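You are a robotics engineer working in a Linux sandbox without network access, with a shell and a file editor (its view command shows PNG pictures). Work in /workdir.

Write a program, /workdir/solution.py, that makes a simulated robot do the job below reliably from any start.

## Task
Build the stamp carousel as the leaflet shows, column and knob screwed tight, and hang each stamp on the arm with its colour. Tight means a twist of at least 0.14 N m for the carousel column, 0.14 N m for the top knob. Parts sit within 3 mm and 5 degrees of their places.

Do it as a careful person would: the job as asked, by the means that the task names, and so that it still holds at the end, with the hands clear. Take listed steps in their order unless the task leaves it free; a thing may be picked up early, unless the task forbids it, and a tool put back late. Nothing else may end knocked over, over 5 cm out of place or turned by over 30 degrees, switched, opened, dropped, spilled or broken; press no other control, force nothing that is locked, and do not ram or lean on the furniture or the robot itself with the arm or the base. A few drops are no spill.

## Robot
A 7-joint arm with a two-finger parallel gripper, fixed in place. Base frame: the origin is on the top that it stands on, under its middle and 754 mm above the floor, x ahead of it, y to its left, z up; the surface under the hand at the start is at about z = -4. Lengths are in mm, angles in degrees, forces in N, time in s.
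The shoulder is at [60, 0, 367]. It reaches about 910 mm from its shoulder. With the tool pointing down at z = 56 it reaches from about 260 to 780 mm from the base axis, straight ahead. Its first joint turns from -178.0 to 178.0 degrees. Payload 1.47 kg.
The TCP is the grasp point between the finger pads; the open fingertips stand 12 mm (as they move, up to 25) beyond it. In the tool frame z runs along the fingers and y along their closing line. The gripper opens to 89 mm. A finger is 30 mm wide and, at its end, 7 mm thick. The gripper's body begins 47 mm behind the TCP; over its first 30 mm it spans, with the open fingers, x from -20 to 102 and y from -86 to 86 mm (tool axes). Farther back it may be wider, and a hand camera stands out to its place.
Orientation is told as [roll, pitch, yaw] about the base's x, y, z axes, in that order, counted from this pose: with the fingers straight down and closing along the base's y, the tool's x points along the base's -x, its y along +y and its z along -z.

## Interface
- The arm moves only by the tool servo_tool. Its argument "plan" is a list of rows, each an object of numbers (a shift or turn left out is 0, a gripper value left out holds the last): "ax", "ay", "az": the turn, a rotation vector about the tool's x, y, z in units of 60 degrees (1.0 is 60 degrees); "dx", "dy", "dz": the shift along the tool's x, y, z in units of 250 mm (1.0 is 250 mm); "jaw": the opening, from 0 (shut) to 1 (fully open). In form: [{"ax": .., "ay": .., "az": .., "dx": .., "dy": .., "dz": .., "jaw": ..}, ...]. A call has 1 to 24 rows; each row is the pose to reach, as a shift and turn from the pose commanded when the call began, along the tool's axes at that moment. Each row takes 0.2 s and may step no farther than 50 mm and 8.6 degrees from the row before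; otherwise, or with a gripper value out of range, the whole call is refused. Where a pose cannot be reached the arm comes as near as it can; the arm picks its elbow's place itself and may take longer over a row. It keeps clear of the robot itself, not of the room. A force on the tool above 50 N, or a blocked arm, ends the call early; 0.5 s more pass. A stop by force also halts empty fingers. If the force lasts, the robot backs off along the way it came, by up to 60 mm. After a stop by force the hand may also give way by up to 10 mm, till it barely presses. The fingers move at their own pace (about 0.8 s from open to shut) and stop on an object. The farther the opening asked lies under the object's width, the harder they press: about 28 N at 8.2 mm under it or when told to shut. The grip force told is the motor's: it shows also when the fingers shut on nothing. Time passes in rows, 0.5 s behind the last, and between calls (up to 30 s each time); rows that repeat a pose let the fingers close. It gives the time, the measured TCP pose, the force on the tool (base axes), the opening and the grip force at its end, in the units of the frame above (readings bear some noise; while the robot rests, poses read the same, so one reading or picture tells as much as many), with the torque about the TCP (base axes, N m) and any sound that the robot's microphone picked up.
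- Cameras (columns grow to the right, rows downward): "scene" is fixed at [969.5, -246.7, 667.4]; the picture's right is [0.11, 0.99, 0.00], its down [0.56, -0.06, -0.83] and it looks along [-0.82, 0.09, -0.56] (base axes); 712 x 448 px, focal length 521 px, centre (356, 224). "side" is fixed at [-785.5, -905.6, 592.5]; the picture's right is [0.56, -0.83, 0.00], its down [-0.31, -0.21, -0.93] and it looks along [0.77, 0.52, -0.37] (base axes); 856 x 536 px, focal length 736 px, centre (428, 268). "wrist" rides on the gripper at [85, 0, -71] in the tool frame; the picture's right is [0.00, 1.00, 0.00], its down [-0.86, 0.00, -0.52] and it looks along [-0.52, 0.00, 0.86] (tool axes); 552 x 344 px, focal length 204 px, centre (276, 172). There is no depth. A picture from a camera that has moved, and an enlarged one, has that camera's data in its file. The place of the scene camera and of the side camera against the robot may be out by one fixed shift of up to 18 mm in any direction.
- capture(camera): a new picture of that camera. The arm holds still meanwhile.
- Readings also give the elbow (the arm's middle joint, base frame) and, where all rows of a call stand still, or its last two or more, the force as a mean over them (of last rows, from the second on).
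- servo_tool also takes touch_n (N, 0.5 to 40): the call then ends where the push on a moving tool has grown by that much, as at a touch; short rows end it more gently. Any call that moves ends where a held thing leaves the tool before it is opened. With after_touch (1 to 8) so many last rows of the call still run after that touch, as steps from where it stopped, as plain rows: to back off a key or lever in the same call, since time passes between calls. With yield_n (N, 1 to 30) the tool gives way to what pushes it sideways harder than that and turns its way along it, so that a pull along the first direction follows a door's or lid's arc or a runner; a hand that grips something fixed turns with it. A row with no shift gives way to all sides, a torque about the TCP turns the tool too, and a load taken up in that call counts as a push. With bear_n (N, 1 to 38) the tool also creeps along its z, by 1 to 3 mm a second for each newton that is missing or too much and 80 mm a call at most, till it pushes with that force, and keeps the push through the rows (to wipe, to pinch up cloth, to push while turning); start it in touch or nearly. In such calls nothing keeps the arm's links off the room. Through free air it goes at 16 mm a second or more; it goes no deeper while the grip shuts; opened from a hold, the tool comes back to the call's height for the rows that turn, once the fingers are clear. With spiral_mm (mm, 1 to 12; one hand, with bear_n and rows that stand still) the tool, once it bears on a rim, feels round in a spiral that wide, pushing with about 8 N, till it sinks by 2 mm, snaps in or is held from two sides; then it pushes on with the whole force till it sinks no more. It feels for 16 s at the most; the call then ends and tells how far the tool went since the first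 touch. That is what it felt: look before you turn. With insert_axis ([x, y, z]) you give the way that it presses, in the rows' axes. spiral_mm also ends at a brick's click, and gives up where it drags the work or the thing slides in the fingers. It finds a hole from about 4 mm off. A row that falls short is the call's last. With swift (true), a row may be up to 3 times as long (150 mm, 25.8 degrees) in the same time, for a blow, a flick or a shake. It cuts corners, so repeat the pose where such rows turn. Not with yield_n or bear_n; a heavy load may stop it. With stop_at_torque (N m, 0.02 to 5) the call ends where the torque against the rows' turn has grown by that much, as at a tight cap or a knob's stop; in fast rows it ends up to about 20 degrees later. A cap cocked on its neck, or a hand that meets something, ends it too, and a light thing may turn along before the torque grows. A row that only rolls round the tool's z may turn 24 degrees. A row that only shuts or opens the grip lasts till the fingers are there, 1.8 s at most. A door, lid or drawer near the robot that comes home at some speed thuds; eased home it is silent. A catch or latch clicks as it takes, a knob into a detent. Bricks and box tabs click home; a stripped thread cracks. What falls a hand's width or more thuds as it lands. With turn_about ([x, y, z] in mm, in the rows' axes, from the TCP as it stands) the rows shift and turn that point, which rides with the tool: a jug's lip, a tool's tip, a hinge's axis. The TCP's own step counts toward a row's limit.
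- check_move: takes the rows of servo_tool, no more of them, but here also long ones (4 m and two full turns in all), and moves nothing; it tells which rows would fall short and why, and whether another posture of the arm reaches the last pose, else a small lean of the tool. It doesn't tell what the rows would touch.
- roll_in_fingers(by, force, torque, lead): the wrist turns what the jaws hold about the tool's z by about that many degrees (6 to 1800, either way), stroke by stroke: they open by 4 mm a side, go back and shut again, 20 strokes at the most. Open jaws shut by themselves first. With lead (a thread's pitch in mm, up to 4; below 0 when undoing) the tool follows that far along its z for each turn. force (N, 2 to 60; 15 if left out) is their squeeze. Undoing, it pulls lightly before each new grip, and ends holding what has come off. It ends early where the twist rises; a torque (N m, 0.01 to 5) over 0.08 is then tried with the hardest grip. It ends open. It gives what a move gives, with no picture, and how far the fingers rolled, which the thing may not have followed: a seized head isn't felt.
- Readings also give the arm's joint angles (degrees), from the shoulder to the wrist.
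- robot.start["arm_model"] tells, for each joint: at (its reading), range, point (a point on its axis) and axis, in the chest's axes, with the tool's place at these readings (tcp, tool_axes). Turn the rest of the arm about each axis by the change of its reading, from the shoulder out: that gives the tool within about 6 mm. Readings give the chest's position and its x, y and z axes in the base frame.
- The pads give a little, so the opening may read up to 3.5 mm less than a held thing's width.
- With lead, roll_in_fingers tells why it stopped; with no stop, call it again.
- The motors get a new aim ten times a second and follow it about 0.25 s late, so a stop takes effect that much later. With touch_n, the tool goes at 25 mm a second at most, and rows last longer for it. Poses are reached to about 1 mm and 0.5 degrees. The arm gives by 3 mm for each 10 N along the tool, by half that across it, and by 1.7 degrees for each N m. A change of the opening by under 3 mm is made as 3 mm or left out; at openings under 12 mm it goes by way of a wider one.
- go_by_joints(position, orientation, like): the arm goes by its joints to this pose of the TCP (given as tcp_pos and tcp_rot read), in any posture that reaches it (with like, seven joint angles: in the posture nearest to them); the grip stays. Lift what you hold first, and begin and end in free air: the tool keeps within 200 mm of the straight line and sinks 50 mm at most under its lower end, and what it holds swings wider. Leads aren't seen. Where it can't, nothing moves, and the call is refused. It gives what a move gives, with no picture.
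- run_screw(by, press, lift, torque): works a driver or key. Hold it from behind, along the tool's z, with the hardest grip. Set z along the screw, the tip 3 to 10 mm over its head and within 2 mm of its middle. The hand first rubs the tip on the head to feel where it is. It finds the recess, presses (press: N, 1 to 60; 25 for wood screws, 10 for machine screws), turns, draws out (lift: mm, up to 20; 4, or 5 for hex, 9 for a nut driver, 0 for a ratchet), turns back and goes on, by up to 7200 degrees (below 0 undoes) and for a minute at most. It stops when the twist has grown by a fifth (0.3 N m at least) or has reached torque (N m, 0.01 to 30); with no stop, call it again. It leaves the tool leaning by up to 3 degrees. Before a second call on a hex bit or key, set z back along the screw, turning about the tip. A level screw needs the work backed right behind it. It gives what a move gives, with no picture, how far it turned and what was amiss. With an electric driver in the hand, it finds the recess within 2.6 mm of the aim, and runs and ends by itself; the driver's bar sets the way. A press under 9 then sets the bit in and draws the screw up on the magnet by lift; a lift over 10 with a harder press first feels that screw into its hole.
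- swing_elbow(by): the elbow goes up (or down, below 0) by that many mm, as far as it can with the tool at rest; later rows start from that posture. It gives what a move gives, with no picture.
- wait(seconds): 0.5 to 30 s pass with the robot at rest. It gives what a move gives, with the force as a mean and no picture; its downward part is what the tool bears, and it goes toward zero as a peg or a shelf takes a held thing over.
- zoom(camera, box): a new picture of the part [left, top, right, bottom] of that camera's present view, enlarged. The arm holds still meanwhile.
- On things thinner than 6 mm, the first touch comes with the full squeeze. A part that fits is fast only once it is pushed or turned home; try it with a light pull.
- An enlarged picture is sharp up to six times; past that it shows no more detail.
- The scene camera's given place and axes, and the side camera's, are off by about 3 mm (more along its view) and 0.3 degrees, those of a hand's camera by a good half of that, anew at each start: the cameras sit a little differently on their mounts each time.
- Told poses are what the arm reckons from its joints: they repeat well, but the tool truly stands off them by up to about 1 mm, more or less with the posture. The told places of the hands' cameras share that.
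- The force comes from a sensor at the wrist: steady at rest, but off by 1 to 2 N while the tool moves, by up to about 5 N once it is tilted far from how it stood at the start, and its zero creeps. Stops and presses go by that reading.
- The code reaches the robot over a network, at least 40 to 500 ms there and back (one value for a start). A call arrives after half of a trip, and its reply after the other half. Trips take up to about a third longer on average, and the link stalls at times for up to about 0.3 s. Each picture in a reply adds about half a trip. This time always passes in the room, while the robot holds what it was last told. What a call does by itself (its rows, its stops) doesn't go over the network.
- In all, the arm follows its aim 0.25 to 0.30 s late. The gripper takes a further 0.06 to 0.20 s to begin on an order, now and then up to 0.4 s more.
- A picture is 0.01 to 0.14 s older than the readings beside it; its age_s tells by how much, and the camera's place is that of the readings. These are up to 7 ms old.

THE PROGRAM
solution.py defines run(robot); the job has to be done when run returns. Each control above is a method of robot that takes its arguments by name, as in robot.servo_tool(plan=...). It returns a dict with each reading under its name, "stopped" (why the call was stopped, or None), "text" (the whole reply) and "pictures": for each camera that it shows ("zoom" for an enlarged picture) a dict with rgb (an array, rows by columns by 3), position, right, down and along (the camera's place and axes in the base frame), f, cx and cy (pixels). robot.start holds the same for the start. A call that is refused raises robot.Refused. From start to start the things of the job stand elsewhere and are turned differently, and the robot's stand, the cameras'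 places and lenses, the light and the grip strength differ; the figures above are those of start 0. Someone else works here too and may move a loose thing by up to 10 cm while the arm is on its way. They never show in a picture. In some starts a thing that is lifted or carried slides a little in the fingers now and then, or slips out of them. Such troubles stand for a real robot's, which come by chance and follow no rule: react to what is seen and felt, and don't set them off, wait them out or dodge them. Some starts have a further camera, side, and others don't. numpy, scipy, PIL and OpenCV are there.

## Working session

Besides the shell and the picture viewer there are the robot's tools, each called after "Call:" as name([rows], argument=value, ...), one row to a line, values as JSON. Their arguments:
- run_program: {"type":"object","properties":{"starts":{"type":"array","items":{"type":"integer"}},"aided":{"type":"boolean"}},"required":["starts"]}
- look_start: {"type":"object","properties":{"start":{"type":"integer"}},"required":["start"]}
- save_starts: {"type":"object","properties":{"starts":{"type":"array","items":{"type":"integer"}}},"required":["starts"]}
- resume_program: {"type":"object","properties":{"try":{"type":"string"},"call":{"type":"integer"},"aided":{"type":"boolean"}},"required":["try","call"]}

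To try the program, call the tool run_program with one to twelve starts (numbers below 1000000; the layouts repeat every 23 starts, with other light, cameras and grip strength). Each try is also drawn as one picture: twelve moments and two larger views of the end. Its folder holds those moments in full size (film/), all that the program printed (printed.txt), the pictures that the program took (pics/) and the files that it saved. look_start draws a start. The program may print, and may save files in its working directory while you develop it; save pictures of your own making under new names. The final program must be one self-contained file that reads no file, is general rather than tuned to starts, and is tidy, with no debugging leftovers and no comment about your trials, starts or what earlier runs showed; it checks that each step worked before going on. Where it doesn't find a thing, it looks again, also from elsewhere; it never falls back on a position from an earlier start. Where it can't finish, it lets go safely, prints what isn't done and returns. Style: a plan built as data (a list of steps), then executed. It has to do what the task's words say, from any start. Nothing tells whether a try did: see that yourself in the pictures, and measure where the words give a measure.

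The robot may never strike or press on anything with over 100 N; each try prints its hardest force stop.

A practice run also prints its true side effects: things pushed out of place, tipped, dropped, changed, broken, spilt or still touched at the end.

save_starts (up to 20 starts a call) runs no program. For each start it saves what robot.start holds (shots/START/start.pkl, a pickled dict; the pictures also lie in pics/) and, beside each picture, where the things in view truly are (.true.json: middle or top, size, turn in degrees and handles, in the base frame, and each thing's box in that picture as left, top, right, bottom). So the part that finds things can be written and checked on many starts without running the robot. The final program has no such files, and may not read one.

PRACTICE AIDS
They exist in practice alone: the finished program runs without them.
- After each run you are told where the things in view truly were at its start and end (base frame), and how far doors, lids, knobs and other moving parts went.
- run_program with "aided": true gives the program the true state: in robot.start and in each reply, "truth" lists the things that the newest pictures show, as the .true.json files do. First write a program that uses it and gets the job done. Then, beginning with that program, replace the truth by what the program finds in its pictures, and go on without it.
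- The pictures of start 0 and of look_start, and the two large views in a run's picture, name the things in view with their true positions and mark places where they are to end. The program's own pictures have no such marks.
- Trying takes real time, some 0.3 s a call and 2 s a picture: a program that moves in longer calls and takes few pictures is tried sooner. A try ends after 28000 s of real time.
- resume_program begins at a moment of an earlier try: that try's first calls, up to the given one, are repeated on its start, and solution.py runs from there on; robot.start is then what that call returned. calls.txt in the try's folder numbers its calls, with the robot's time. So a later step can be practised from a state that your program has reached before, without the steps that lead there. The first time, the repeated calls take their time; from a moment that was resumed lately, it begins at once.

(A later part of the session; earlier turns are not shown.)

Call:
run_program(starts=[0,4,5,8,9,10,11,14,17,22])

```text
start 0: the program ran to its end; ended at 17 s after 25 calls; force stops 0; side effects: none; picture: runs/010_start0/film.png
truly, at the start (base frame, mm): carousel foot middle [224.0, -161.0, 10.0], turned -98.0 degrees; spacer tube middle [260.0, 200.0, 44.0], turned -95.0 degrees; round stamp middle [124.0, -357.0, 30.0], turned -137.0 degrees; round stamp middle [133.0, -474.0, 30.0], turned 133.0 degrees; round stamp middle [238.0, -593.0, 30.0], turned 47.0 degrees; round stamp middle [283.0, -504.0, 30.0], turned -113.0 degrees; large wheel middle [262.0, 36.0, 7.0], turned -75.0 degrees; round stamp middle [33.0, -534.0, 30.0], turned -173.0 degrees; round stamp middle [361.0, -194.0, 30.0], turned 158.0 degrees; round stamp middle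 [170.0, -625.0, 30.0], turned 112.0 degrees; round stamp middle [340.0, -238.0, 30.0], turned -110.0 degrees; small wheel middle [315.0, -386.0, 7.0], turned -90.0 degrees; carousel column middle [200.0, 206.0, 109.0], turned -95.0 degrees; top knob middle [304.0, 281.0, 7.0], turned -103.0 degrees; neighbouring cable flap middle [486.0, -438.0, 36.0], turned to 89.4 degrees (shut 0.0, open 105.0)
truly, at the end (base frame, mm): carousel foot middle [224.0, -161.0, 10.0], turned -98.0 degrees; spacer tube middle [260.0, 200.0, 44.0], turned -95.0 degrees; round stamp middle [124.0, -357.0, 30.0], turned -137.0 degrees; round stamp middle [133.0, -474.0, 30.0], turned 133.0 degrees; round stamp middle [238.0, -593.0, 30.0], turned 47.0 degrees; round stamp middle [283.0, -504.0, 30.0], turned -113.0 degrees; large wheel middle [262.0, 36.0, 7.0], turned -75.0 degrees; round stamp middle [33.0, -534.0, 30.0], turned -173.0 degrees; round stamp middle [361.0, -194.0, 30.0], turned 158.0 degrees; round stamp middle [170.0, -625.0, 30.0], turned 112.0 degrees; round stamp middle [340.0, -238.0, 30.0], turned -110.0 degrees; small wheel middle [315.0, -386.0, 7.0], turned -90.0 degrees; carousel column middle [200.0, 206.0, 109.0], turned -95.0 degrees; top knob middle [304.0, 281.0, 7.0], turned -103.0 degrees
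truly, parts that move: neighbouring cable flap turns from 0 (shut) to 105 (open) degrees: 89.4 at the start, 89.4 to 89.4 on the way, 89.4 at the end

start 4: the program ran to its end; ended at 14 s after 25 calls; force stops 0; side effects: none; picture: runs/010_start4/film.png
truly, at the start (base frame, mm): carousel foot middle [277.0, -259.0, 13.0], turned -89.0 degrees; spacer tube middle [297.0, 96.0, 47.0], turned -91.0 degrees; round stamp middle [380.0, -769.0, 32.0], turned 22.0 degrees; round stamp middle [141.0, -288.0, 32.0], turned -75.0 degrees; round stamp middle [80.0, -574.0, 32.0], turned 22.0 degrees; round stamp middle [338.0, -621.0, 32.0], turned 152.0 degrees; large wheel middle [258.0, -61.0, 10.0], turned -70.0 degrees; round stamp middle [67.0, -398.0, 32.0], turned -166.0 degrees; round stamp middle [117.0, -344.0, 32.0], turned -159.0 degrees; round stamp middle [270.0, -723.0, 32.0], turned -21.0 degrees; round stamp middle [211.0, -479.0, 32.0], turned 88.0 degrees; small wheel middle [355.0, -460.0, 10.0], turned -45.0 degrees; carousel column middle [237.0, 97.0, 111.0], turned -91.0 degrees; top knob middle [278.0, 153.0, 9.0], turned -160.0 degrees
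truly, at the end (base frame, mm): carousel foot middle [277.0, -259.0, 13.0], turned -89.0 degrees; spacer tube middle [297.0, 96.0, 47.0], turned -91.0 degrees; round stamp middle [380.0, -769.0, 32.0], turned 22.0 degrees; round stamp middle [141.0, -288.0, 32.0], turned -75.0 degrees; round stamp middle [80.0, -574.0, 32.0], turned 22.0 degrees; round stamp middle [338.0, -621.0, 32.0], turned 152.0 degrees; large wheel middle [258.0, -61.0, 10.0], turned -70.0 degrees; round stamp middle [67.0, -398.0, 32.0], turned -166.0 degrees; round stamp middle [117.0, -344.0, 32.0], turned -159.0 degrees; round stamp middle [270.0, -723.0, 32.0], turned -21.0 degrees; round stamp middle [211.0, -479.0, 32.0], turned 88.0 degrees; small wheel middle [355.0, -460.0, 10.0], turned -45.0 degrees; carousel column middle [237.0, 97.0, 111.0], turned -91.0 degrees; top knob middle [278.0, 153.0, 9.0], turned -160.0 degrees

start 5: the program ran to its end; ended at 14 s after 25 calls; force stops 0; side effects: none; picture: runs/010_start5/film.png
truly, at the start (base frame, mm): carousel foot middle [440.0, -70.0, 8.0], turned -149.0 degrees; spacer tube middle [725.0, 211.0, 42.0], turned -134.0 degrees; round stamp middle [219.0, -112.0, 28.0], turned -82.0 degrees; round stamp middle [-1.0, -198.0, 28.0], turned 108.0 degrees; round stamp middle [93.0, -194.0, 28.0], turned -155.0 degrees; round stamp middle [150.0, -159.0, 28.0], turned 65.0 degrees; large wheel middle [597.0, 52.0, 5.0], turned -134.0 degrees; round stamp middle [446.0, -213.0, 28.0], turned -165.0 degrees; round stamp middle [341.0, -183.0, 28.0], turned -1.0 degrees; round stamp middle [206.0, -225.0, 28.0], turned 81.0 degrees; round stamp middle [304.0, 7.0, 28.0], turned 61.0 degrees; small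 wheel middle [117.0, -302.0, 5.0], turned -143.0 degrees; carousel column middle [681.0, 253.0, 106.0], turned -134.0 degrees; top knob middle [813.0, 108.0, 5.0], turned 100.0 degrees; neighbouring cable flap middle [390.0, -449.0, 33.0], turned to 100.0 degrees (shut 0.0, open 105.0)
truly, at the end (base frame, mm): carousel foot middle [440.0, -70.0, 8.0], turned -149.0 degrees; spacer tube middle [725.0, 211.0, 42.0], turned -134.0 degrees; round stamp middle [219.0, -112.0, 28.0], turned -82.0 degrees; round stamp middle [-1.0, -198.0, 28.0], turned 108.0 degrees; round stamp middle [93.0, -194.0, 28.0], turned -155.0 degrees; round stamp middle [150.0, -159.0, 28.0], turned 65.0 degrees; large wheel middle [597.0, 52.0, 5.0], turned -134.0 degrees; round stamp middle [446.0, -213.0, 28.0], turned -165.0 degrees; round stamp middle [341.0, -183.0, 28.0], turned -1.0 degrees; round stamp middle [206.0, -225.0, 28.0], turned 81.0 degrees; round stamp middle [304.0, 7.0, 28.0], turned 61.0 degrees; small wheel middle [117.0, -302.0, 5.0], turned -143.0 degrees; carousel column middle [681.0, 253.0, 106.0], turned -134.0 degrees; top knob middle [813.0, 108.0, 5.0], turned 100.0 degrees
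truly, parts that move: neighbouring cable flap turns from 0 (shut) to 105 (open) degrees: 100 at the start, 100 to 100 on the way, 100 at the end

start 8: the program ran to its end; ended at 18 s after 25 calls; force stops 0; side effects: none; picture: runs/010_start8/film.png
truly, at the start (base frame, mm): carousel foot middle [330.0, 111.0, 10.0], turned -53.0 degrees; spacer tube middle [67.0, 337.0, 44.0], turned -63.0 degrees; round stamp middle [400.0, -149.0, 30.0], turned 122.0 degrees; round stamp middle [300.0, -54.0, 30.0], turned 5.0 degrees; round stamp middle [431.0, -205.0, 30.0], turned -52.0 degrees; round stamp middle [307.0, -137.0, 30.0], turned -117.0 degrees; large wheel middle [207.0, 249.0, 7.0], turned -42.0 degrees; round stamp middle [532.0, -231.0, 30.0], turned -32.0 degrees; round stamp middle [430.0, -300.0, 30.0], turned -167.0 degrees; round stamp middle [540.0, -357.0, 30.0], turned -31.0 degrees; round stamp middle [493.0, -257.0, 30.0], turned -70.0 degrees; small wheel middle [500.0, -88.0, 7.0], turned -65.0 degrees; carousel column middle [13.0, 310.0, 109.0], turned -63.0 degrees; top knob middle [130.0, 474.0, 7.0], turned -73.0 degrees; neighbouring cable flap middle [703.0, 67.0, 36.0], turned to 95.6 degrees (shut 0.0, open 105.0)
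truly, at the end (base frame, mm): carousel foot middle [330.0, 111.0, 10.0], turned -53.0 degrees; spacer tube middle [67.0, 337.0, 44.0], turned -63.0 degrees; round stamp middle [400.0, -149.0, 30.0], turned 122.0 degrees; round stamp middle [300.0, -54.0, 30.0], turned 5.0 degrees; round stamp middle [431.0, -205.0, 30.0], turned -52.0 degrees; round stamp middle [307.0, -137.0, 30.0], turned -117.0 degrees; large wheel middle [207.0, 249.0, 7.0], turned -42.0 degrees; round stamp middle [532.0, -231.0, 30.0], turned -32.0 degrees; round stamp middle [430.0, -300.0, 30.0], turned -167.0 degrees; round stamp middle [540.0, -357.0, 30.0], turned -31.0 degrees; round stamp middle [493.0, -257.0, 30.0], turned -70.0 degrees; small wheel middle [500.0, -88.0, 7.0], turned -65.0 degrees; carousel column middle [13.0, 310.0, 109.0], turned -63.0 degrees; top knob middle [130.0, 474.0, 7.0], turned -73.0 degrees; peg board middle [67.0, 337.0, 12.0], turned -63.0 degrees; leaflet middle [357.0, 404.0, 129.0], turned -52.0 degrees
truly, parts that move: neighbouring cable flap turns from 0 (shut) to 105 (open) degrees: 95.6 at the start, 95.6 to 95.6 on the way, 95.6 at the end

start 9: the program ran to its end; ended at 19 s after 25 calls; force stops 0; side effects: none; picture: runs/010_start9/film.png
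truly, at the start (base frame, mm): carousel foot middle [436.0, -194.0, 13.0], turned -53.0 degrees; spacer tube middle [226.0, 128.0, 47.0], turned -63.0 degrees; round stamp middle [658.0, -445.0, 33.0], turned 127.0 degrees; round stamp middle [470.0, -561.0, 33.0], turned 38.0 degrees; round stamp middle [736.0, -478.0, 33.0], turned -127.0 degrees; round stamp middle [635.0, -178.0, 33.0], turned 115.0 degrees; large wheel middle [272.0, -57.0, 10.0], turned -23.0 degrees; round stamp middle [584.0, -423.0, 33.0], turned -96.0 degrees; round stamp middle [345.0, -330.0, 33.0], turned 177.0 degrees; round stamp middle [482.0, -374.0, 33.0], turned 90.0 degrees; round stamp middle [728.0, -409.0, 33.0], turned 37.0 degrees; small wheel middle [672.0, -298.0, 10.0], turned 42.0 degrees; carousel column middle [172.0, 101.0, 111.0], turned -63.0 degrees; top knob middle [308.0, 201.0, 10.0], turned -128.0 degrees; leaflet middle [499.0, 169.0, 132.0], turned -52.0 degrees; peg board middle [226.0, 128.0, 15.0], turned -63.0 degrees
truly, at the end (base frame, mm): carousel foot middle [436.0, -194.0, 13.0], turned -53.0 degrees; spacer tube middle [226.0, 128.0, 47.0], turned -63.0 degrees; round stamp middle [658.0, -445.0, 33.0], turned 127.0 degrees; round stamp middle [470.0, -561.0, 33.0], turned 38.0 degrees; round stamp middle [736.0, -478.0, 33.0], turned -127.0 degrees; round stamp middle [635.0, -178.0, 33.0], turned 115.0 degrees; large wheel middle [272.0, -57.0, 10.0], turned -23.0 degrees; round stamp middle [584.0, -423.0, 33.0], turned -96.0 degrees; round stamp middle [345.0, -330.0, 33.0], turned 177.0 degrees; round stamp middle [482.0, -374.0, 33.0], turned 90.0 degrees; round stamp middle [728.0, -409.0, 33.0], turned 37.0 degrees; small wheel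 middle [672.0, -298.0, 10.0], turned 42.0 degrees; carousel column middle [172.0, 101.0, 111.0], turned -63.0 degrees; top knob middle [308.0, 201.0, 10.0], turned -128.0 degrees

start 10: the program ran to its end; ended at 27 s after 25 calls; force stops 0; side effects: none; picture: runs/010_start10/film.png
truly, at the start (base frame, mm): carousel foot middle [240.0, -23.0, 5.0], turned -78.0 degrees; spacer tube middle [214.0, 340.0, 39.0], turned -83.0 degrees; round stamp middle [61.0, -216.0, 25.0], turned -122.0 degrees; round stamp middle [170.0, -244.0, 25.0], turned -71.0 degrees; round stamp middle [248.0, -265.0, 25.0], turned -111.0 degrees; round stamp middle [408.0, -475.0, 25.0], turned -144.0 degrees; large wheel middle [221.0, 179.0, 2.0], turned -62.0 degrees; round stamp middle [174.0, -145.0, 25.0], turned 133.0 degrees; round stamp middle [283.0, -389.0, 25.0], turned -66.0 degrees; round stamp middle [134.0, -331.0, 25.0], turned 42.0 degrees; round stamp middle [385.0, -305.0, 25.0], turned -114.0 degrees; small wheel middle [373.0, -193.0, 2.0], turned -62.0 degrees; carousel column middle [154.0, 333.0, 103.0], turned -83.0 degrees; top knob middle [318.0, 435.0, 2.0], turned -109.0 degrees; leaflet middle [483.0, 259.0, 124.0], turned -85.0 degrees; peg board middle [214.0, 340.0, 7.0], turned -83.0 degrees
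truly, at the end (base frame, mm): carousel foot middle [240.0, -23.0, 5.0], turned -78.0 degrees; spacer tube middle [214.0, 340.0, 39.0], turned -83.0 degrees; round stamp middle [61.0, -216.0, 25.0], turned -122.0 degrees; round stamp middle [170.0, -244.0, 25.0], turned -71.0 degrees; round stamp middle [248.0, -265.0, 25.0], turned -111.0 degrees; round stamp middle [408.0, -475.0, 25.0], turned -144.0 degrees; large wheel middle [221.0, 179.0, 2.0], turned -62.0 degrees; round stamp middle [174.0, -145.0, 25.0], turned 133.0 degrees; round stamp middle [283.0, -389.0, 25.0], turned -66.0 degrees; round stamp middle [134.0, -331.0, 25.0], turned 42.0 degrees; round stamp middle [385.0, -305.0, 25.0], turned -114.0 degrees; small wheel middle [373.0, -193.0, 2.0], turned -62.0 degrees; carousel column middle [154.0, 333.0, 103.0], turned -83.0 degrees; top knob middle [318.0, 435.0, 2.0], turned -109.0 degrees; peg board middle [214.0, 340.0, 7.0], turned -83.0 degrees

start 11: the program ran to its end; ended at 27 s after 25 calls; force stops 0; side effects: none; picture: runs/010_start11/film.png
truly, at the start (base frame, mm): carousel foot middle [203.0, -202.0, 4.0], turned -99.0 degrees; spacer tube middle [301.0, 171.0, 38.0], turned -95.0 degrees; round stamp middle [336.0, -199.0, 24.0], turned 151.0 degrees; round stamp middle [158.0, -544.0, 24.0], turned 29.0 degrees; round stamp middle [147.0, -349.0, 24.0], turned -52.0 degrees; round stamp middle [134.0, -634.0, 24.0], turned -118.0 degrees; large wheel middle [244.0, -1.0, 1.0], turned 148.0 degrees; round stamp middle [88.0, -558.0, 24.0], turned -151.0 degrees; round stamp middle [217.0, -621.0, 24.0], turned 166.0 degrees; round stamp middle [256.0, -532.0, 24.0], turned -80.0 degrees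; round stamp middle [165.0, -409.0, 24.0], turned 82.0 degrees; small wheel middle [304.0, -428.0, 1.0], turned -101.0 degrees; carousel column middle [241.0, 175.0, 102.0], turned -95.0 degrees; top knob middle [288.0, 214.0, 7.0], turned 100.0 degrees; leaflet middle [522.0, -11.0, 123.0], turned -99.0 degrees; neighbouring cable flap middle [509.0, -494.0, 29.0], turned to 100.0 degrees (shut 0.0, open 105.0)
truly, at the end (base frame, mm): carousel foot middle [203.0, -202.0, 4.0], turned -99.0 degrees; spacer tube middle [301.0, 171.0, 38.0], turned -95.0 degrees; round stamp middle [336.0, -199.0, 24.0], turned 151.0 degrees; round stamp middle [158.0, -544.0, 24.0], turned 29.0 degrees; round stamp middle [147.0, -349.0, 24.0], turned -52.0 degrees; round stamp middle [134.0, -634.0, 24.0], turned -118.0 degrees; large wheel middle [244.0, -1.0, 1.0], turned 148.0 degrees; round stamp middle [88.0, -558.0, 24.0], turned -151.0 degrees; round stamp middle [217.0, -621.0, 24.0], turned 166.0 degrees; round stamp middle [256.0, -532.0, 24.0], turned -80.0 degrees; round stamp middle [165.0, -409.0, 24.0], turned 82.0 degrees; small wheel middle [304.0, -428.0, 1.0], turned -101.0 degrees; carousel column middle [241.0, 175.0, 102.0], turned -95.0 degrees; top knob middle [288.0, 214.0, 7.0], turned 100.0 degrees
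truly, parts that move: neighbouring cable flap turns from 0 (shut) to 105 (open) degrees: 100 at the start, 100 to 100 on the way, 100 at the end

start 14: the program ran to its end; ended at 15 s after 25 calls; force stops 0; side effects: none; picture: runs/010_start14/film.png
truly, at the start (base frame, mm): carousel foot middle [274.0, -86.0, 13.0], turned -98.0 degrees; spacer tube middle [277.0, 287.0, 47.0], turned -102.0 degrees; round stamp middle [177.0, -438.0, 32.0], turned 77.0 degrees; round stamp middle [57.0, -276.0, 32.0], turned 63.0 degrees; round stamp middle [182.0, -222.0, 32.0], turned 159.0 degrees; round stamp middle [294.0, -361.0, 32.0], turned 134.0 degrees; large wheel middle [260.0, 120.0, 10.0], turned -72.0 degrees; round stamp middle [223.0, -479.0, 32.0], turned 63.0 degrees; round stamp middle [241.0, -435.0, 32.0], turned 158.0 degrees; round stamp middle [190.0, -340.0, 32.0], turned -134.0 degrees; round stamp middle [303.0, -483.0, 32.0], turned 89.0 degrees; small wheel middle [300.0, -256.0, 10.0], turned 90.0 degrees; carousel column middle [219.0, 299.0, 111.0], turned -102.0 degrees; top knob middle [348.0, 314.0, 16.0], turned -53.0 degrees; leaflet middle [528.0, 129.0, 131.0], turned -100.0 degrees; peg board middle [277.0, 287.0, 14.0], turned -102.0 degrees
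truly, at the end (base frame, mm): carousel foot middle [274.0, -86.0, 13.0], turned -98.0 degrees; spacer tube middle [277.0, 287.0, 47.0], turned -102.0 degrees; round stamp middle [177.0, -438.0, 32.0], turned 77.0 degrees; round stamp middle [57.0, -276.0, 32.0], turned 63.0 degrees; round stamp middle [182.0, -222.0, 32.0], turned 159.0 degrees; round stamp middle [294.0, -361.0, 32.0], turned 134.0 degrees; large wheel middle [260.0, 120.0, 10.0], turned -72.0 degrees; round stamp middle [223.0, -479.0, 32.0], turned 63.0 degrees; round stamp middle [241.0, -435.0, 32.0], turned 158.0 degrees; round stamp middle [190.0, -340.0, 32.0], turned -134.0 degrees; round stamp middle [303.0, -483.0, 32.0], turned 89.0 degrees; small wheel middle [300.0, -256.0, 10.0], turned 90.0 degrees; carousel column middle [219.0, 299.0, 111.0], turned -102.0 degrees; top knob middle [348.0, 314.0, 16.0], turned -53.0 degrees; peg board middle [277.0, 287.0, 14.0], turned -102.0 degrees

start 17: the program ran to its end; ended at 14 s after 25 calls; force stops 0; side effects: none; picture: runs/010_start17/film.png
truly, at the start (base frame, mm): carousel foot middle [225.0, -223.0, 5.0], turned -39.0 degrees; spacer tube middle [402.0, 120.0, 39.0], turned -131.0 degrees; round stamp middle [-7.0, -426.0, 25.0], turned 41.0 degrees; round stamp middle [26.0, -257.0, 25.0], turned -146.0 degrees; round stamp middle [-121.0, -293.0, 25.0], turned -171.0 degrees; round stamp middle [-69.0, -209.0, 25.0], turned -58.0 degrees; large wheel middle [294.0, -1.0, 2.0], turned -84.0 degrees; round stamp middle [-85.0, -424.0, 25.0], turned -76.0 degrees; round stamp middle [-43.0, -354.0, 25.0], turned -129.0 degrees; round stamp middle [131.0, -337.0, 25.0], turned -18.0 degrees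; round stamp middle [-7.0, -561.0, 25.0], turned -33.0 degrees; small wheel middle [93.0, -474.0, 2.0], turned 157.0 degrees; carousel column middle [357.0, 159.0, 103.0], turned -131.0 degrees; top knob middle [477.0, 84.0, 14.0], turned -40.0 degrees; neighbouring cable flap middle [279.0, -572.0, 30.0], turned to 100.0 degrees (shut 0.0, open 105.0)
truly, at the end (base frame, mm): carousel foot middle [225.0, -223.0, 5.0], turned -39.0 degrees; spacer tube middle [402.0, 120.0, 39.0], turned -131.0 degrees; round stamp middle [-7.0, -426.0, 25.0], turned 41.0 degrees; round stamp middle [26.0, -257.0, 25.0], turned -146.0 degrees; round stamp middle [-121.0, -293.0, 25.0], turned -171.0 degrees; round stamp middle [-69.0, -209.0, 25.0], turned -58.0 degrees; large wheel middle [294.0, -1.0, 2.0], turned -84.0 degrees; round stamp middle [-85.0, -424.0, 25.0], turned -76.0 degrees; round stamp middle [-43.0, -354.0, 25.0], turned -129.0 degrees; round stamp middle [131.0, -337.0, 25.0], turned -18.0 degrees; round stamp middle [-7.0, -561.0, 25.0], turned -33.0 degrees; small wheel middle [93.0, -474.0, 2.0], turned 157.0 degrees; carousel column middle [357.0, 159.0, 103.0], turned -131.0 degrees; top knob middle [477.0, 84.0, 14.0], turned -40.0 degrees
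truly, parts that move: neighbouring cable flap turns from 0 (shut) to 105 (open) degrees: 100 at the start, 100 to 100 on the way, 100 at the end

start 22: the program ran to its end; ended at 18 s after 25 calls; force stops 0; side effects: none; picture: runs/010_start22/film.png
truly, at the start (base frame, mm): carousel foot middle [259.0, -29.0, 7.0], turned -95.0 degrees; spacer tube middle [292.0, 320.0, 41.0], turned -95.0 degrees; round stamp middle [-9.0, -168.0, 26.0], turned -91.0 degrees; round stamp middle [351.0, -148.0, 26.0], turned 87.0 degrees; round stamp middle [260.0, -518.0, 26.0], turned 131.0 degrees; round stamp middle [189.0, -145.0, 26.0], turned -85.0 degrees; large wheel middle [267.0, 162.0, 4.0], turned -70.0 degrees; round stamp middle [126.0, -204.0, 26.0], turned -79.0 degrees; round stamp middle [141.0, -322.0, 26.0], turned 102.0 degrees; round stamp middle [145.0, -456.0, 26.0], turned 39.0 degrees; round stamp middle [328.0, -468.0, 26.0], turned 22.0 degrees; small wheel middle [331.0, -317.0, 4.0], turned -30.0 degrees; carousel column middle [232.0, 326.0, 105.0], turned -95.0 degrees; top knob middle [286.0, 380.0, 3.0], turned -168.0 degrees; neighbouring cable flap middle [527.0, -293.0, 32.0], turned to 88.3 degrees (shut 0.0, open 105.0)
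truly, at the end (base frame, mm): carousel foot middle [259.0, -29.0, 7.0], turned -95.0 degrees; spacer tube middle [292.0, 320.0, 41.0], turned -95.0 degrees; round stamp middle [-9.0, -168.0, 26.0], turned -91.0 degrees; round stamp middle [351.0, -148.0, 26.0], turned 87.0 degrees; round stamp middle [260.0, -518.0, 26.0], turned 131.0 degrees; round stamp middle [189.0, -145.0, 26.0], turned -85.0 degrees; large wheel middle [267.0, 162.0, 4.0], turned -70.0 degrees; round stamp middle [126.0, -204.0, 26.0], turned -79.0 degrees; round stamp middle [141.0, -322.0, 26.0], turned 102.0 degrees; round stamp middle [145.0, -456.0, 26.0], turned 39.0 degrees; round stamp middle [328.0, -468.0, 26.0], turned 22.0 degrees; small wheel middle [331.0, -317.0, 4.0], turned -30.0 degrees; carousel column middle [232.0, 326.0, 105.0], turned -95.0 degrees; top knob middle [286.0, 380.0, 3.0], turned -168.0 degrees
truly, parts that move: neighbouring cable flap turns from 0 (shut) to 105 (open) degrees: 88.3 at the start, 88.3 to 88.3 on the way, 88.3 at the end
```

```bash
cd /workdir && ls -la . src dev runs | head -100 && cat src/10_head.py src/20_parts.py
```

```text
.:
total 56
drwxr-xr-x  8 agent agent  4096 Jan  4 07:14 .
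drwxr-xr-x 22 root  root   4096 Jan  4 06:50 ..
drwxr-xr-x  2 agent agent  4096 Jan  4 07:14 dev
drwxr-xr-x  2 agent agent  4096 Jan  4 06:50 pics
drwxr-xr-x 19 agent agent  4096 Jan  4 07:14 runs
drwxr-xr-x 25 agent agent  4096 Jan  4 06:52 shots
-rw-r--r--  1 agent agent 19883 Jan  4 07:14 solution.py
drwxr-xr-x  2 agent agent  4096 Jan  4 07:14 src
drwxr-xr-x  3 agent agent  4096 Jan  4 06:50 start0

dev:
total 25192
drwxr-xr-x 2 agent agent    4096 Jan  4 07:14 .
drwxr-xr-x 8 agent agent    4096 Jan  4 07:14 ..
-rw-r--r-- 1 agent agent  862838 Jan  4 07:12 a.png
-rw-r--r-- 1 agent agent 1188811 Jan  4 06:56 b.png
-rw-r--r-- 1 agent agent    1920 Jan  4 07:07 base0.py
-rw-r--r-- 1 agent agent    4044 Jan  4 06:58 exp1.py
-rw-r--r-- 1 agent agent    1282 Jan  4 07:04 exp2.py
-rw-r--r-- 1 agent agent    3946 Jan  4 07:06 exp3.py
-rw-r--r-- 1 agent agent     730 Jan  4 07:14 exp4.py
-rw-r--r-- 1 agent agent    1429 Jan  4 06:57 kin0.py
-rw-r--r-- 1 agent agent 4514084 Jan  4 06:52 scene_0.png
-rw-r--r-- 1 agent agent 4174341 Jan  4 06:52 scene_12.png
-rw-r--r-- 1 agent agent     791 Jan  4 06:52 sheet.py
-rw-r--r-- 1 agent agent 4500181 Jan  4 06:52 side_0.png
-rw-r--r-- 1 agent agent 4365361 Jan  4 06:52 side_12.png
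-rw-r--r-- 1 agent agent    2019 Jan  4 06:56 util.py
-rw-r--r-- 1 agent agent 3146816 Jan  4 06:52 wrist_0.png
-rw-r--r-- 1 agent agent 2985927 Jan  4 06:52 wrist_12.png

runs:
total 76
drwxr-xr-x 19 agent agent 4096 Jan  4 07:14 .
drwxr-xr-x  8 agent agent 4096 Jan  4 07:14 ..
drwxr-xr-x  4 agent agent 4096 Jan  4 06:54 003_start5
drwxr-xr-x  4 agent agent 4096 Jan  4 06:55 004_start7
drwxr-xr-x  4 agent agent 4096 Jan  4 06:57 005_start5
drwxr-xr-x  4 agent agent 4096 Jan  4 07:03 006_start7
drwxr-xr-x  4 agent agent 4096 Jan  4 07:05 007_start7
drwxr-xr-x  3 agent agent 4096 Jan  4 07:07 008_start7
drwxr-xr-x  4 agent agent 4096 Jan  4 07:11 009_start7
drwxr-xr-x  4 agent agent 4096 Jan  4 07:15 010_start0
drwxr-xr-x  4 agent agent 4096 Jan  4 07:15 010_start10
drwxr-xr-x  4 agent agent 4096 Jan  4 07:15 010_start11
drwxr-xr-x  4 agent agent 4096 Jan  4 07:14 010_start14
drwxr-xr-x  4 agent agent 4096 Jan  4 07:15 010_start17
drwxr-xr-x  4 agent agent 4096 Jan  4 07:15 010_start22
drwxr-xr-x  4 agent agent 4096 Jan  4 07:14 010_start4
drwxr-xr-x  4 agent agent 4096 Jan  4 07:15 010_start5
drwxr-xr-x  4 agent agent 4096 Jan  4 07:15 010_start8
drwxr-xr-x  4 agent agent 4096 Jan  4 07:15 010_start9

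src:
total 32
drwxr-xr-x 2 agent agent 4096 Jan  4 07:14 .
drwxr-xr-x 8 agent agent 4096 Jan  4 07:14 ..
-rw-r--r-- 1 agent agent 3314 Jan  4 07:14 10_head.py
-rw-r--r-- 1 agent agent 7355 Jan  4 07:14 20_parts.py
-rw-r--r-- 1 agent agent 8484 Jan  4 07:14 30_robot.py
"""Build the stamp carousel as its leaflet shows and hang each stamp on the arm with its colour.

Everything is found with the hand camera by fitting the outlines of the known parts to its
pictures. Lengths are in mm and angles in degrees; a pose is a 4 x 4 matrix in the base frame.
"""
import itertools
from dataclasses import dataclass
from functools import cached_property

import cv2
import numpy as np
from numpy.linalg import inv, norm
from scipy.optimize import least_squares
from scipy.spatial import ConvexHull
from scipy.spatial.transform import Rotation


class Trouble(Exception):
    """A step did not work as it should."""


# ---------------------------------------------------------------- geometry

UP = np.array([0.0, 0.0, 1.0])


def pose_at(position=(0, 0, 0), turn=(0, 0, 0)):
    """Pose from a position and a rotation vector; both may be stacked."""
    position, turn = np.broadcast_arrays(np.array(position, float), np.array(turn, float))
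    pose = np.zeros(position.shape[:-1] + (4, 4))
    axes = Rotation.from_rotvec(np.radians(turn).reshape(-1, 3)).as_matrix()
    pose[..., :3, :3] = axes.reshape(position.shape + (3,))
    pose[..., :3, 3] = position
    pose[..., 3, 3] = 1
    return pose


def spin(angle):
    return pose_at(turn=np.multiply.outer(angle, UP))


def shifted(pose, by):
    return pose_at(by) @ pose


def raised(pose, by):
    return shifted(pose, by * UP)


def carry(pose, points):
    """Points given in a pose's own frame, in the frame that the pose is given in."""
    points = np.asarray(points, float)
    if points.ndim == 1:
        return pose[..., :3, :3] @ points + pose[..., :3, 3]
    return points @ np.swapaxes(pose[..., :3, :3], -1, -2) + pose[..., None, :3, 3]


def turn_of(pose):
    return Rotation.from_matrix(pose[..., :3, :3]).as_rotvec(degrees=True)


def apart(a, b):
    """Distance and angle between two poses."""
    return norm(a[:3, 3] - b[:3, 3]), norm(turn_of(inv(a) @ b))


def between(a, b, share):
    step = inv(a) @ b
    return a @ pose_at(np.multiply.outer(share, step[:3, 3]), np.multiply.outer(share, turn_of(step)))


def tilt_of(pose):
    return np.degrees(np.arccos(np.clip(pose[..., 2, 2], -1, 1)))


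def bearing(vector):
    return np.degrees(np.arctan2(vector[..., 1], vector[..., 0]))


def yaw_of(pose):
    """The turn about the vertical that is left when the pose's tilt is taken out."""
    return np.degrees(np.arctan2(pose[..., 1, 0] - pose[..., 0, 1], pose[..., 0, 0] + pose[..., 1, 1]))


def upright(pose):
    return pose_at(pose[:3, 3], yaw_of(pose) * UP)


def wrapped(angle):
    return (angle + 180) % 360 - 180


def unit(vectors):
    return vectors / np.maximum(norm(vectors, axis=-1, keepdims=True), 1e-9)


def circle(radius, height, angles):
    angles = np.radians(angles)
    return np.stack(np.broadcast_arrays(radius * np.cos(angles), radius * np.sin(angles), height), -1)


def shares(length, pitch):
    """Middles of the equal pieces, none longer than pitch, that a length divides into (0 to 1)."""
    count = max(1, int(np.ceil(length / pitch)))
    return (np.arange(count) + 0.5) / count


def grid(*axes):
    return np.array(list(itertools.product(*axes)), float)


def span(reach, pitch):
    count = int(round(reach / pitch))
    return np.arange(-count, count + 1) * pitch


# ---------------------------------------------------------------- the parts

ARM_THICKNESS = 4.0
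FORK = [(-11.6, 6.0), (-11.2, 7.2), (-5.6, 12.2), (1.9, 13.3), (14.9, 12.0), (15.8, 9.2),
        (9.4, 5.75), (4.9, 5.75), (1.2, 7.5), (-2.9, 6.8), (-6.1, 4.0), (-7.3, 0.0)]


@dataclass(frozen=True)
class Shape:
    """A body of revolution that stands on its origin; a wheel also has four forked arms."""

    profile: tuple          # (radius, height) from the bottom up
    rings: tuple = ()       # circles on the surface that show as edges
    seat: float = 0         # distance of a wheel's fork seats from its axis
    width: float = 0        # where it is gripped
    grip_height: float = 0  # where the fingertips cross its axis
    grip_shift: float = 11  # how far toward their lower corner leaning fingers take it

    @cached_property
    def radii(self):
        return np.array(self.profile, float)[:, 0]

    @cached_property
    def heights(self):
        return np.array(self.profile, float)[:, 1]

    @property
    def height(self):
        return self.heights[-1]

    @property
    def radius(self):
        return self.seat + 18 if self.seat else self.radii.max()

    @property
    def middle(self):
        return self.height / 2 * UP

    @cached_property
    def cloud(self):
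        """Points spread over the surface."""
        points = [[self.height * UP]]
        for low, high in itertools.pairwise(np.array(self.profile, float)):
            for r, z in np.linspace(low, high, 2 + int(norm(high - low) / 10)):
                points.append(circle(r, z, 360 * shares(2 * np.pi * r, min(9, 1.1 * r))))
        if self.seat:
            arm = [(x, y) for x in np.arange(18, self.seat - 10, 8) for y in (-6, 6)]
            arm += [(self.seat + x, side * y) for x, y in FORK[2:5] + [(8, 12.7)] for side in (-1, 1)]
            points += list(carry(spin(np.arange(4) * 90), np.insert(arm, 2, ARM_THICKNESS, axis=1)))
        return np.unique(np.concatenate(points).round(2), axis=0)

    def hides(self, points, eye, margin=-0.25):
        """Which points lie behind this shape as the eye sees it (all in the shape's frame)."""
        rays = unit(eye - points)
        flat = rays[:, :2]
        nearest = -np.sum(points[:, :2] * flat, 1) / np.maximum(np.sum(flat ** 2, 1), 1e-9)
        rise = np.where(abs(rays[:, 2:]) < 1e-6, 1e-6, rays[:, 2:])
        ways = np.c_[(self.heights - points[:, 2:]) / rise, nearest]
        probes = points[:, None] + ways[..., None] * rays[:, None]
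        radii = np.c_[np.tile(self.radii, (len(points), 1)),
                      np.interp(probes[:, -1, 2], self.heights, self.radii, left=-99, right=-99)]
        hidden = np.any((ways > 1.2) & (norm(probes[..., :2], axis=2) < radii + margin), axis=1)
        if self.seat:
            way = (ARM_THICKNESS / 2 - points[:, 2:]) / rise
            across, along = np.sort(abs(points + way * rays)[:, :2], axis=1).T
            half_width = np.where(along > self.seat - 12, 13.5, 6.5) + margin
            hidden |= (way[:, 0] > 6) & (along < self.seat + 16 + margin) & (across < half_width)
        return hidden

    def outline(self, eye, pitch):
        """Points on the edges that the eye sees, and the edges' directions there."""
        edges = [*self._round_edges(eye, pitch), *self._arm_edges(eye, pitch)]
        points = np.concatenate([p for p, _ in edges])
        directions = np.concatenate([np.broadcast_to(d, p.shape) for p, d in edges])
        seen = ~self.hides(points, eye)
        return points[seen], unit(directions[seen])

    def _round_edges(self, eye, pitch):
        distance, toward = norm(eye[:2]) + 1e-6, bearing(eye)
        corners = np.array([(0, 0), *self.profile, (0, self.height)], float)

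        def faces(k, angles):
            (r, z), (dr, dz) = corners[k], corners[k + 1] - corners[k]
            return dz * (distance * np.cos(np.radians(angles - toward)) - r) > dr * (eye[2] - z)

        for k, (r, z) in enumerate(self.profile, 1):
            angles = 360 * shares(2 * np.pi * r, pitch)
            if (r, z) not in self.rings:
                angles = angles[faces(k - 1, angles) != faces(k, angles)]
                yield circle(r, z, angles), circle(1, 0, angles + 90)
            dr, dz = corners[k + 1] - corners[k]
            cosine = (r + dr * (eye[2] - z) / dz) / distance if dz else 2
            for side in (-1, 1) if abs(cosine) < 1 else ():
                angle, part = toward + side * np.degrees(np.arccos(cosine)), shares(dz, pitch)
                yield circle(r + dr * part, z + dz * part, angle), circle(dr, dz, angle)
        for r, z in self.rings:
            angles = 360 * shares(2 * np.pi * r, pitch)
            yield circle(r, z, angles), circle(1, 0, angles + 90)

    def _arm_edges(self, eye, pitch):
        half = np.array([(11, 6, 0)] + [(self.seat + x, y, 0) for x, y in FORK])
        for turn in spin(np.arange(4) * 90) if self.seat else ():
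            for a, b in itertools.pairwise(carry(turn, np.r_[half, half[-2::-1] * (1, -1, 1)])):
                wall_shows = np.cross(UP, b - a) @ (eye - a) > 0
                level = ARM_THICKNESS * (wall_shows != (eye[2] > 0))
                yield a + np.outer(shares(norm(b - a), pitch), b - a) + level * UP, b - a


def stamp_shape(radius, shoulder):
    profile = ((radius - 1, 0), (radius - 1, 2), (radius, 2), (radius, shoulder), (4.5, 21), (4.5, 45),
               (9.5, 50), (11.5, 51.5), (11.5, 63.5), (9, 67))
    return Shape(profile, width=23, grip_height=52.5)


def wheel_shape(seat):
    return Shape(((12, 0), (12, 22)), ((5.6, 21.5),), seat, width=24, grip_height=9.5, grip_shift=3)


FOOT = Shape(((69, 0), (69, 9), (15.5, 14), (13, 20), (4, 20), (4, 25.5), (3, 28)), ((4, 20),))
COLUMN = Shape(((12.2, 0), (12.2, 31), (9, 36), (9, 75), (5, 75), (5, 191), (4, 192.5), (4, 198), (3, 200.5)),
               width=10, grip_height=166)
SPACER = Shape(((8.75, 0), (8.75, 72)), ((5.6, 71.5), (5.6, 0.5)), width=17.6, grip_height=50)
KNOB = Shape(((14, 0), (14, 16), (9, 21)), width=28, grip_height=4.5)
LARGE_WHEEL, SMALL_WHEEL = wheel_shape(64), wheel_shape(40)
LARGE_STAMP, SMALL_STAMP = stamp_shape(18, 14), stamp_shape(12, 14)

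# The colours of a wheel's arms, anticlockwise from its x axis. The leaflet's view from above
# has the two lists lying over each other.
ARM_COLOURS = {"large wheel": ("red", "blue", "green", "yellow"),
               "small wheel": ("orange", "purple", "teal", "white")}
SHAPES = {"foot": FOOT, "column": COLUMN, "large wheel": LARGE_WHEEL, "spacer": SPACER,
          "small wheel": SMALL_WHEEL, "knob": KNOB,
          **{f"{colour} stamp": LARGE_STAMP for colour in ARM_COLOURS["large wheel"]},
          **{f"{colour} stamp": SMALL_STAMP for colour in ARM_COLOURS["small wheel"]}}
STACK = {"column": 20, "large wheel": 95, "spacer": 117, "small wheel": 189, "knob": 212.5}
THREAD_LENGTH = {"column": 4.5, "knob": 7.5}
THREAD_PITCH = 1.25
STAMP_HANGS_AT = 47.8  # the height on a stamp that rests on the top of its fork
BOARD_SIZE = (180, 60, 12)
PEG_HEIGHT = 19


@dataclass(eq=False)
class Part:
    name: str
    shape: Shape
    pose: np.ndarray = None
    mounted: bool = False

    @property
    def middle(self):
        return carry(self.pose, self.shape.middle)

    @property
    def cloud(self):
        return carry(self.pose, self.shape.cloud)
```

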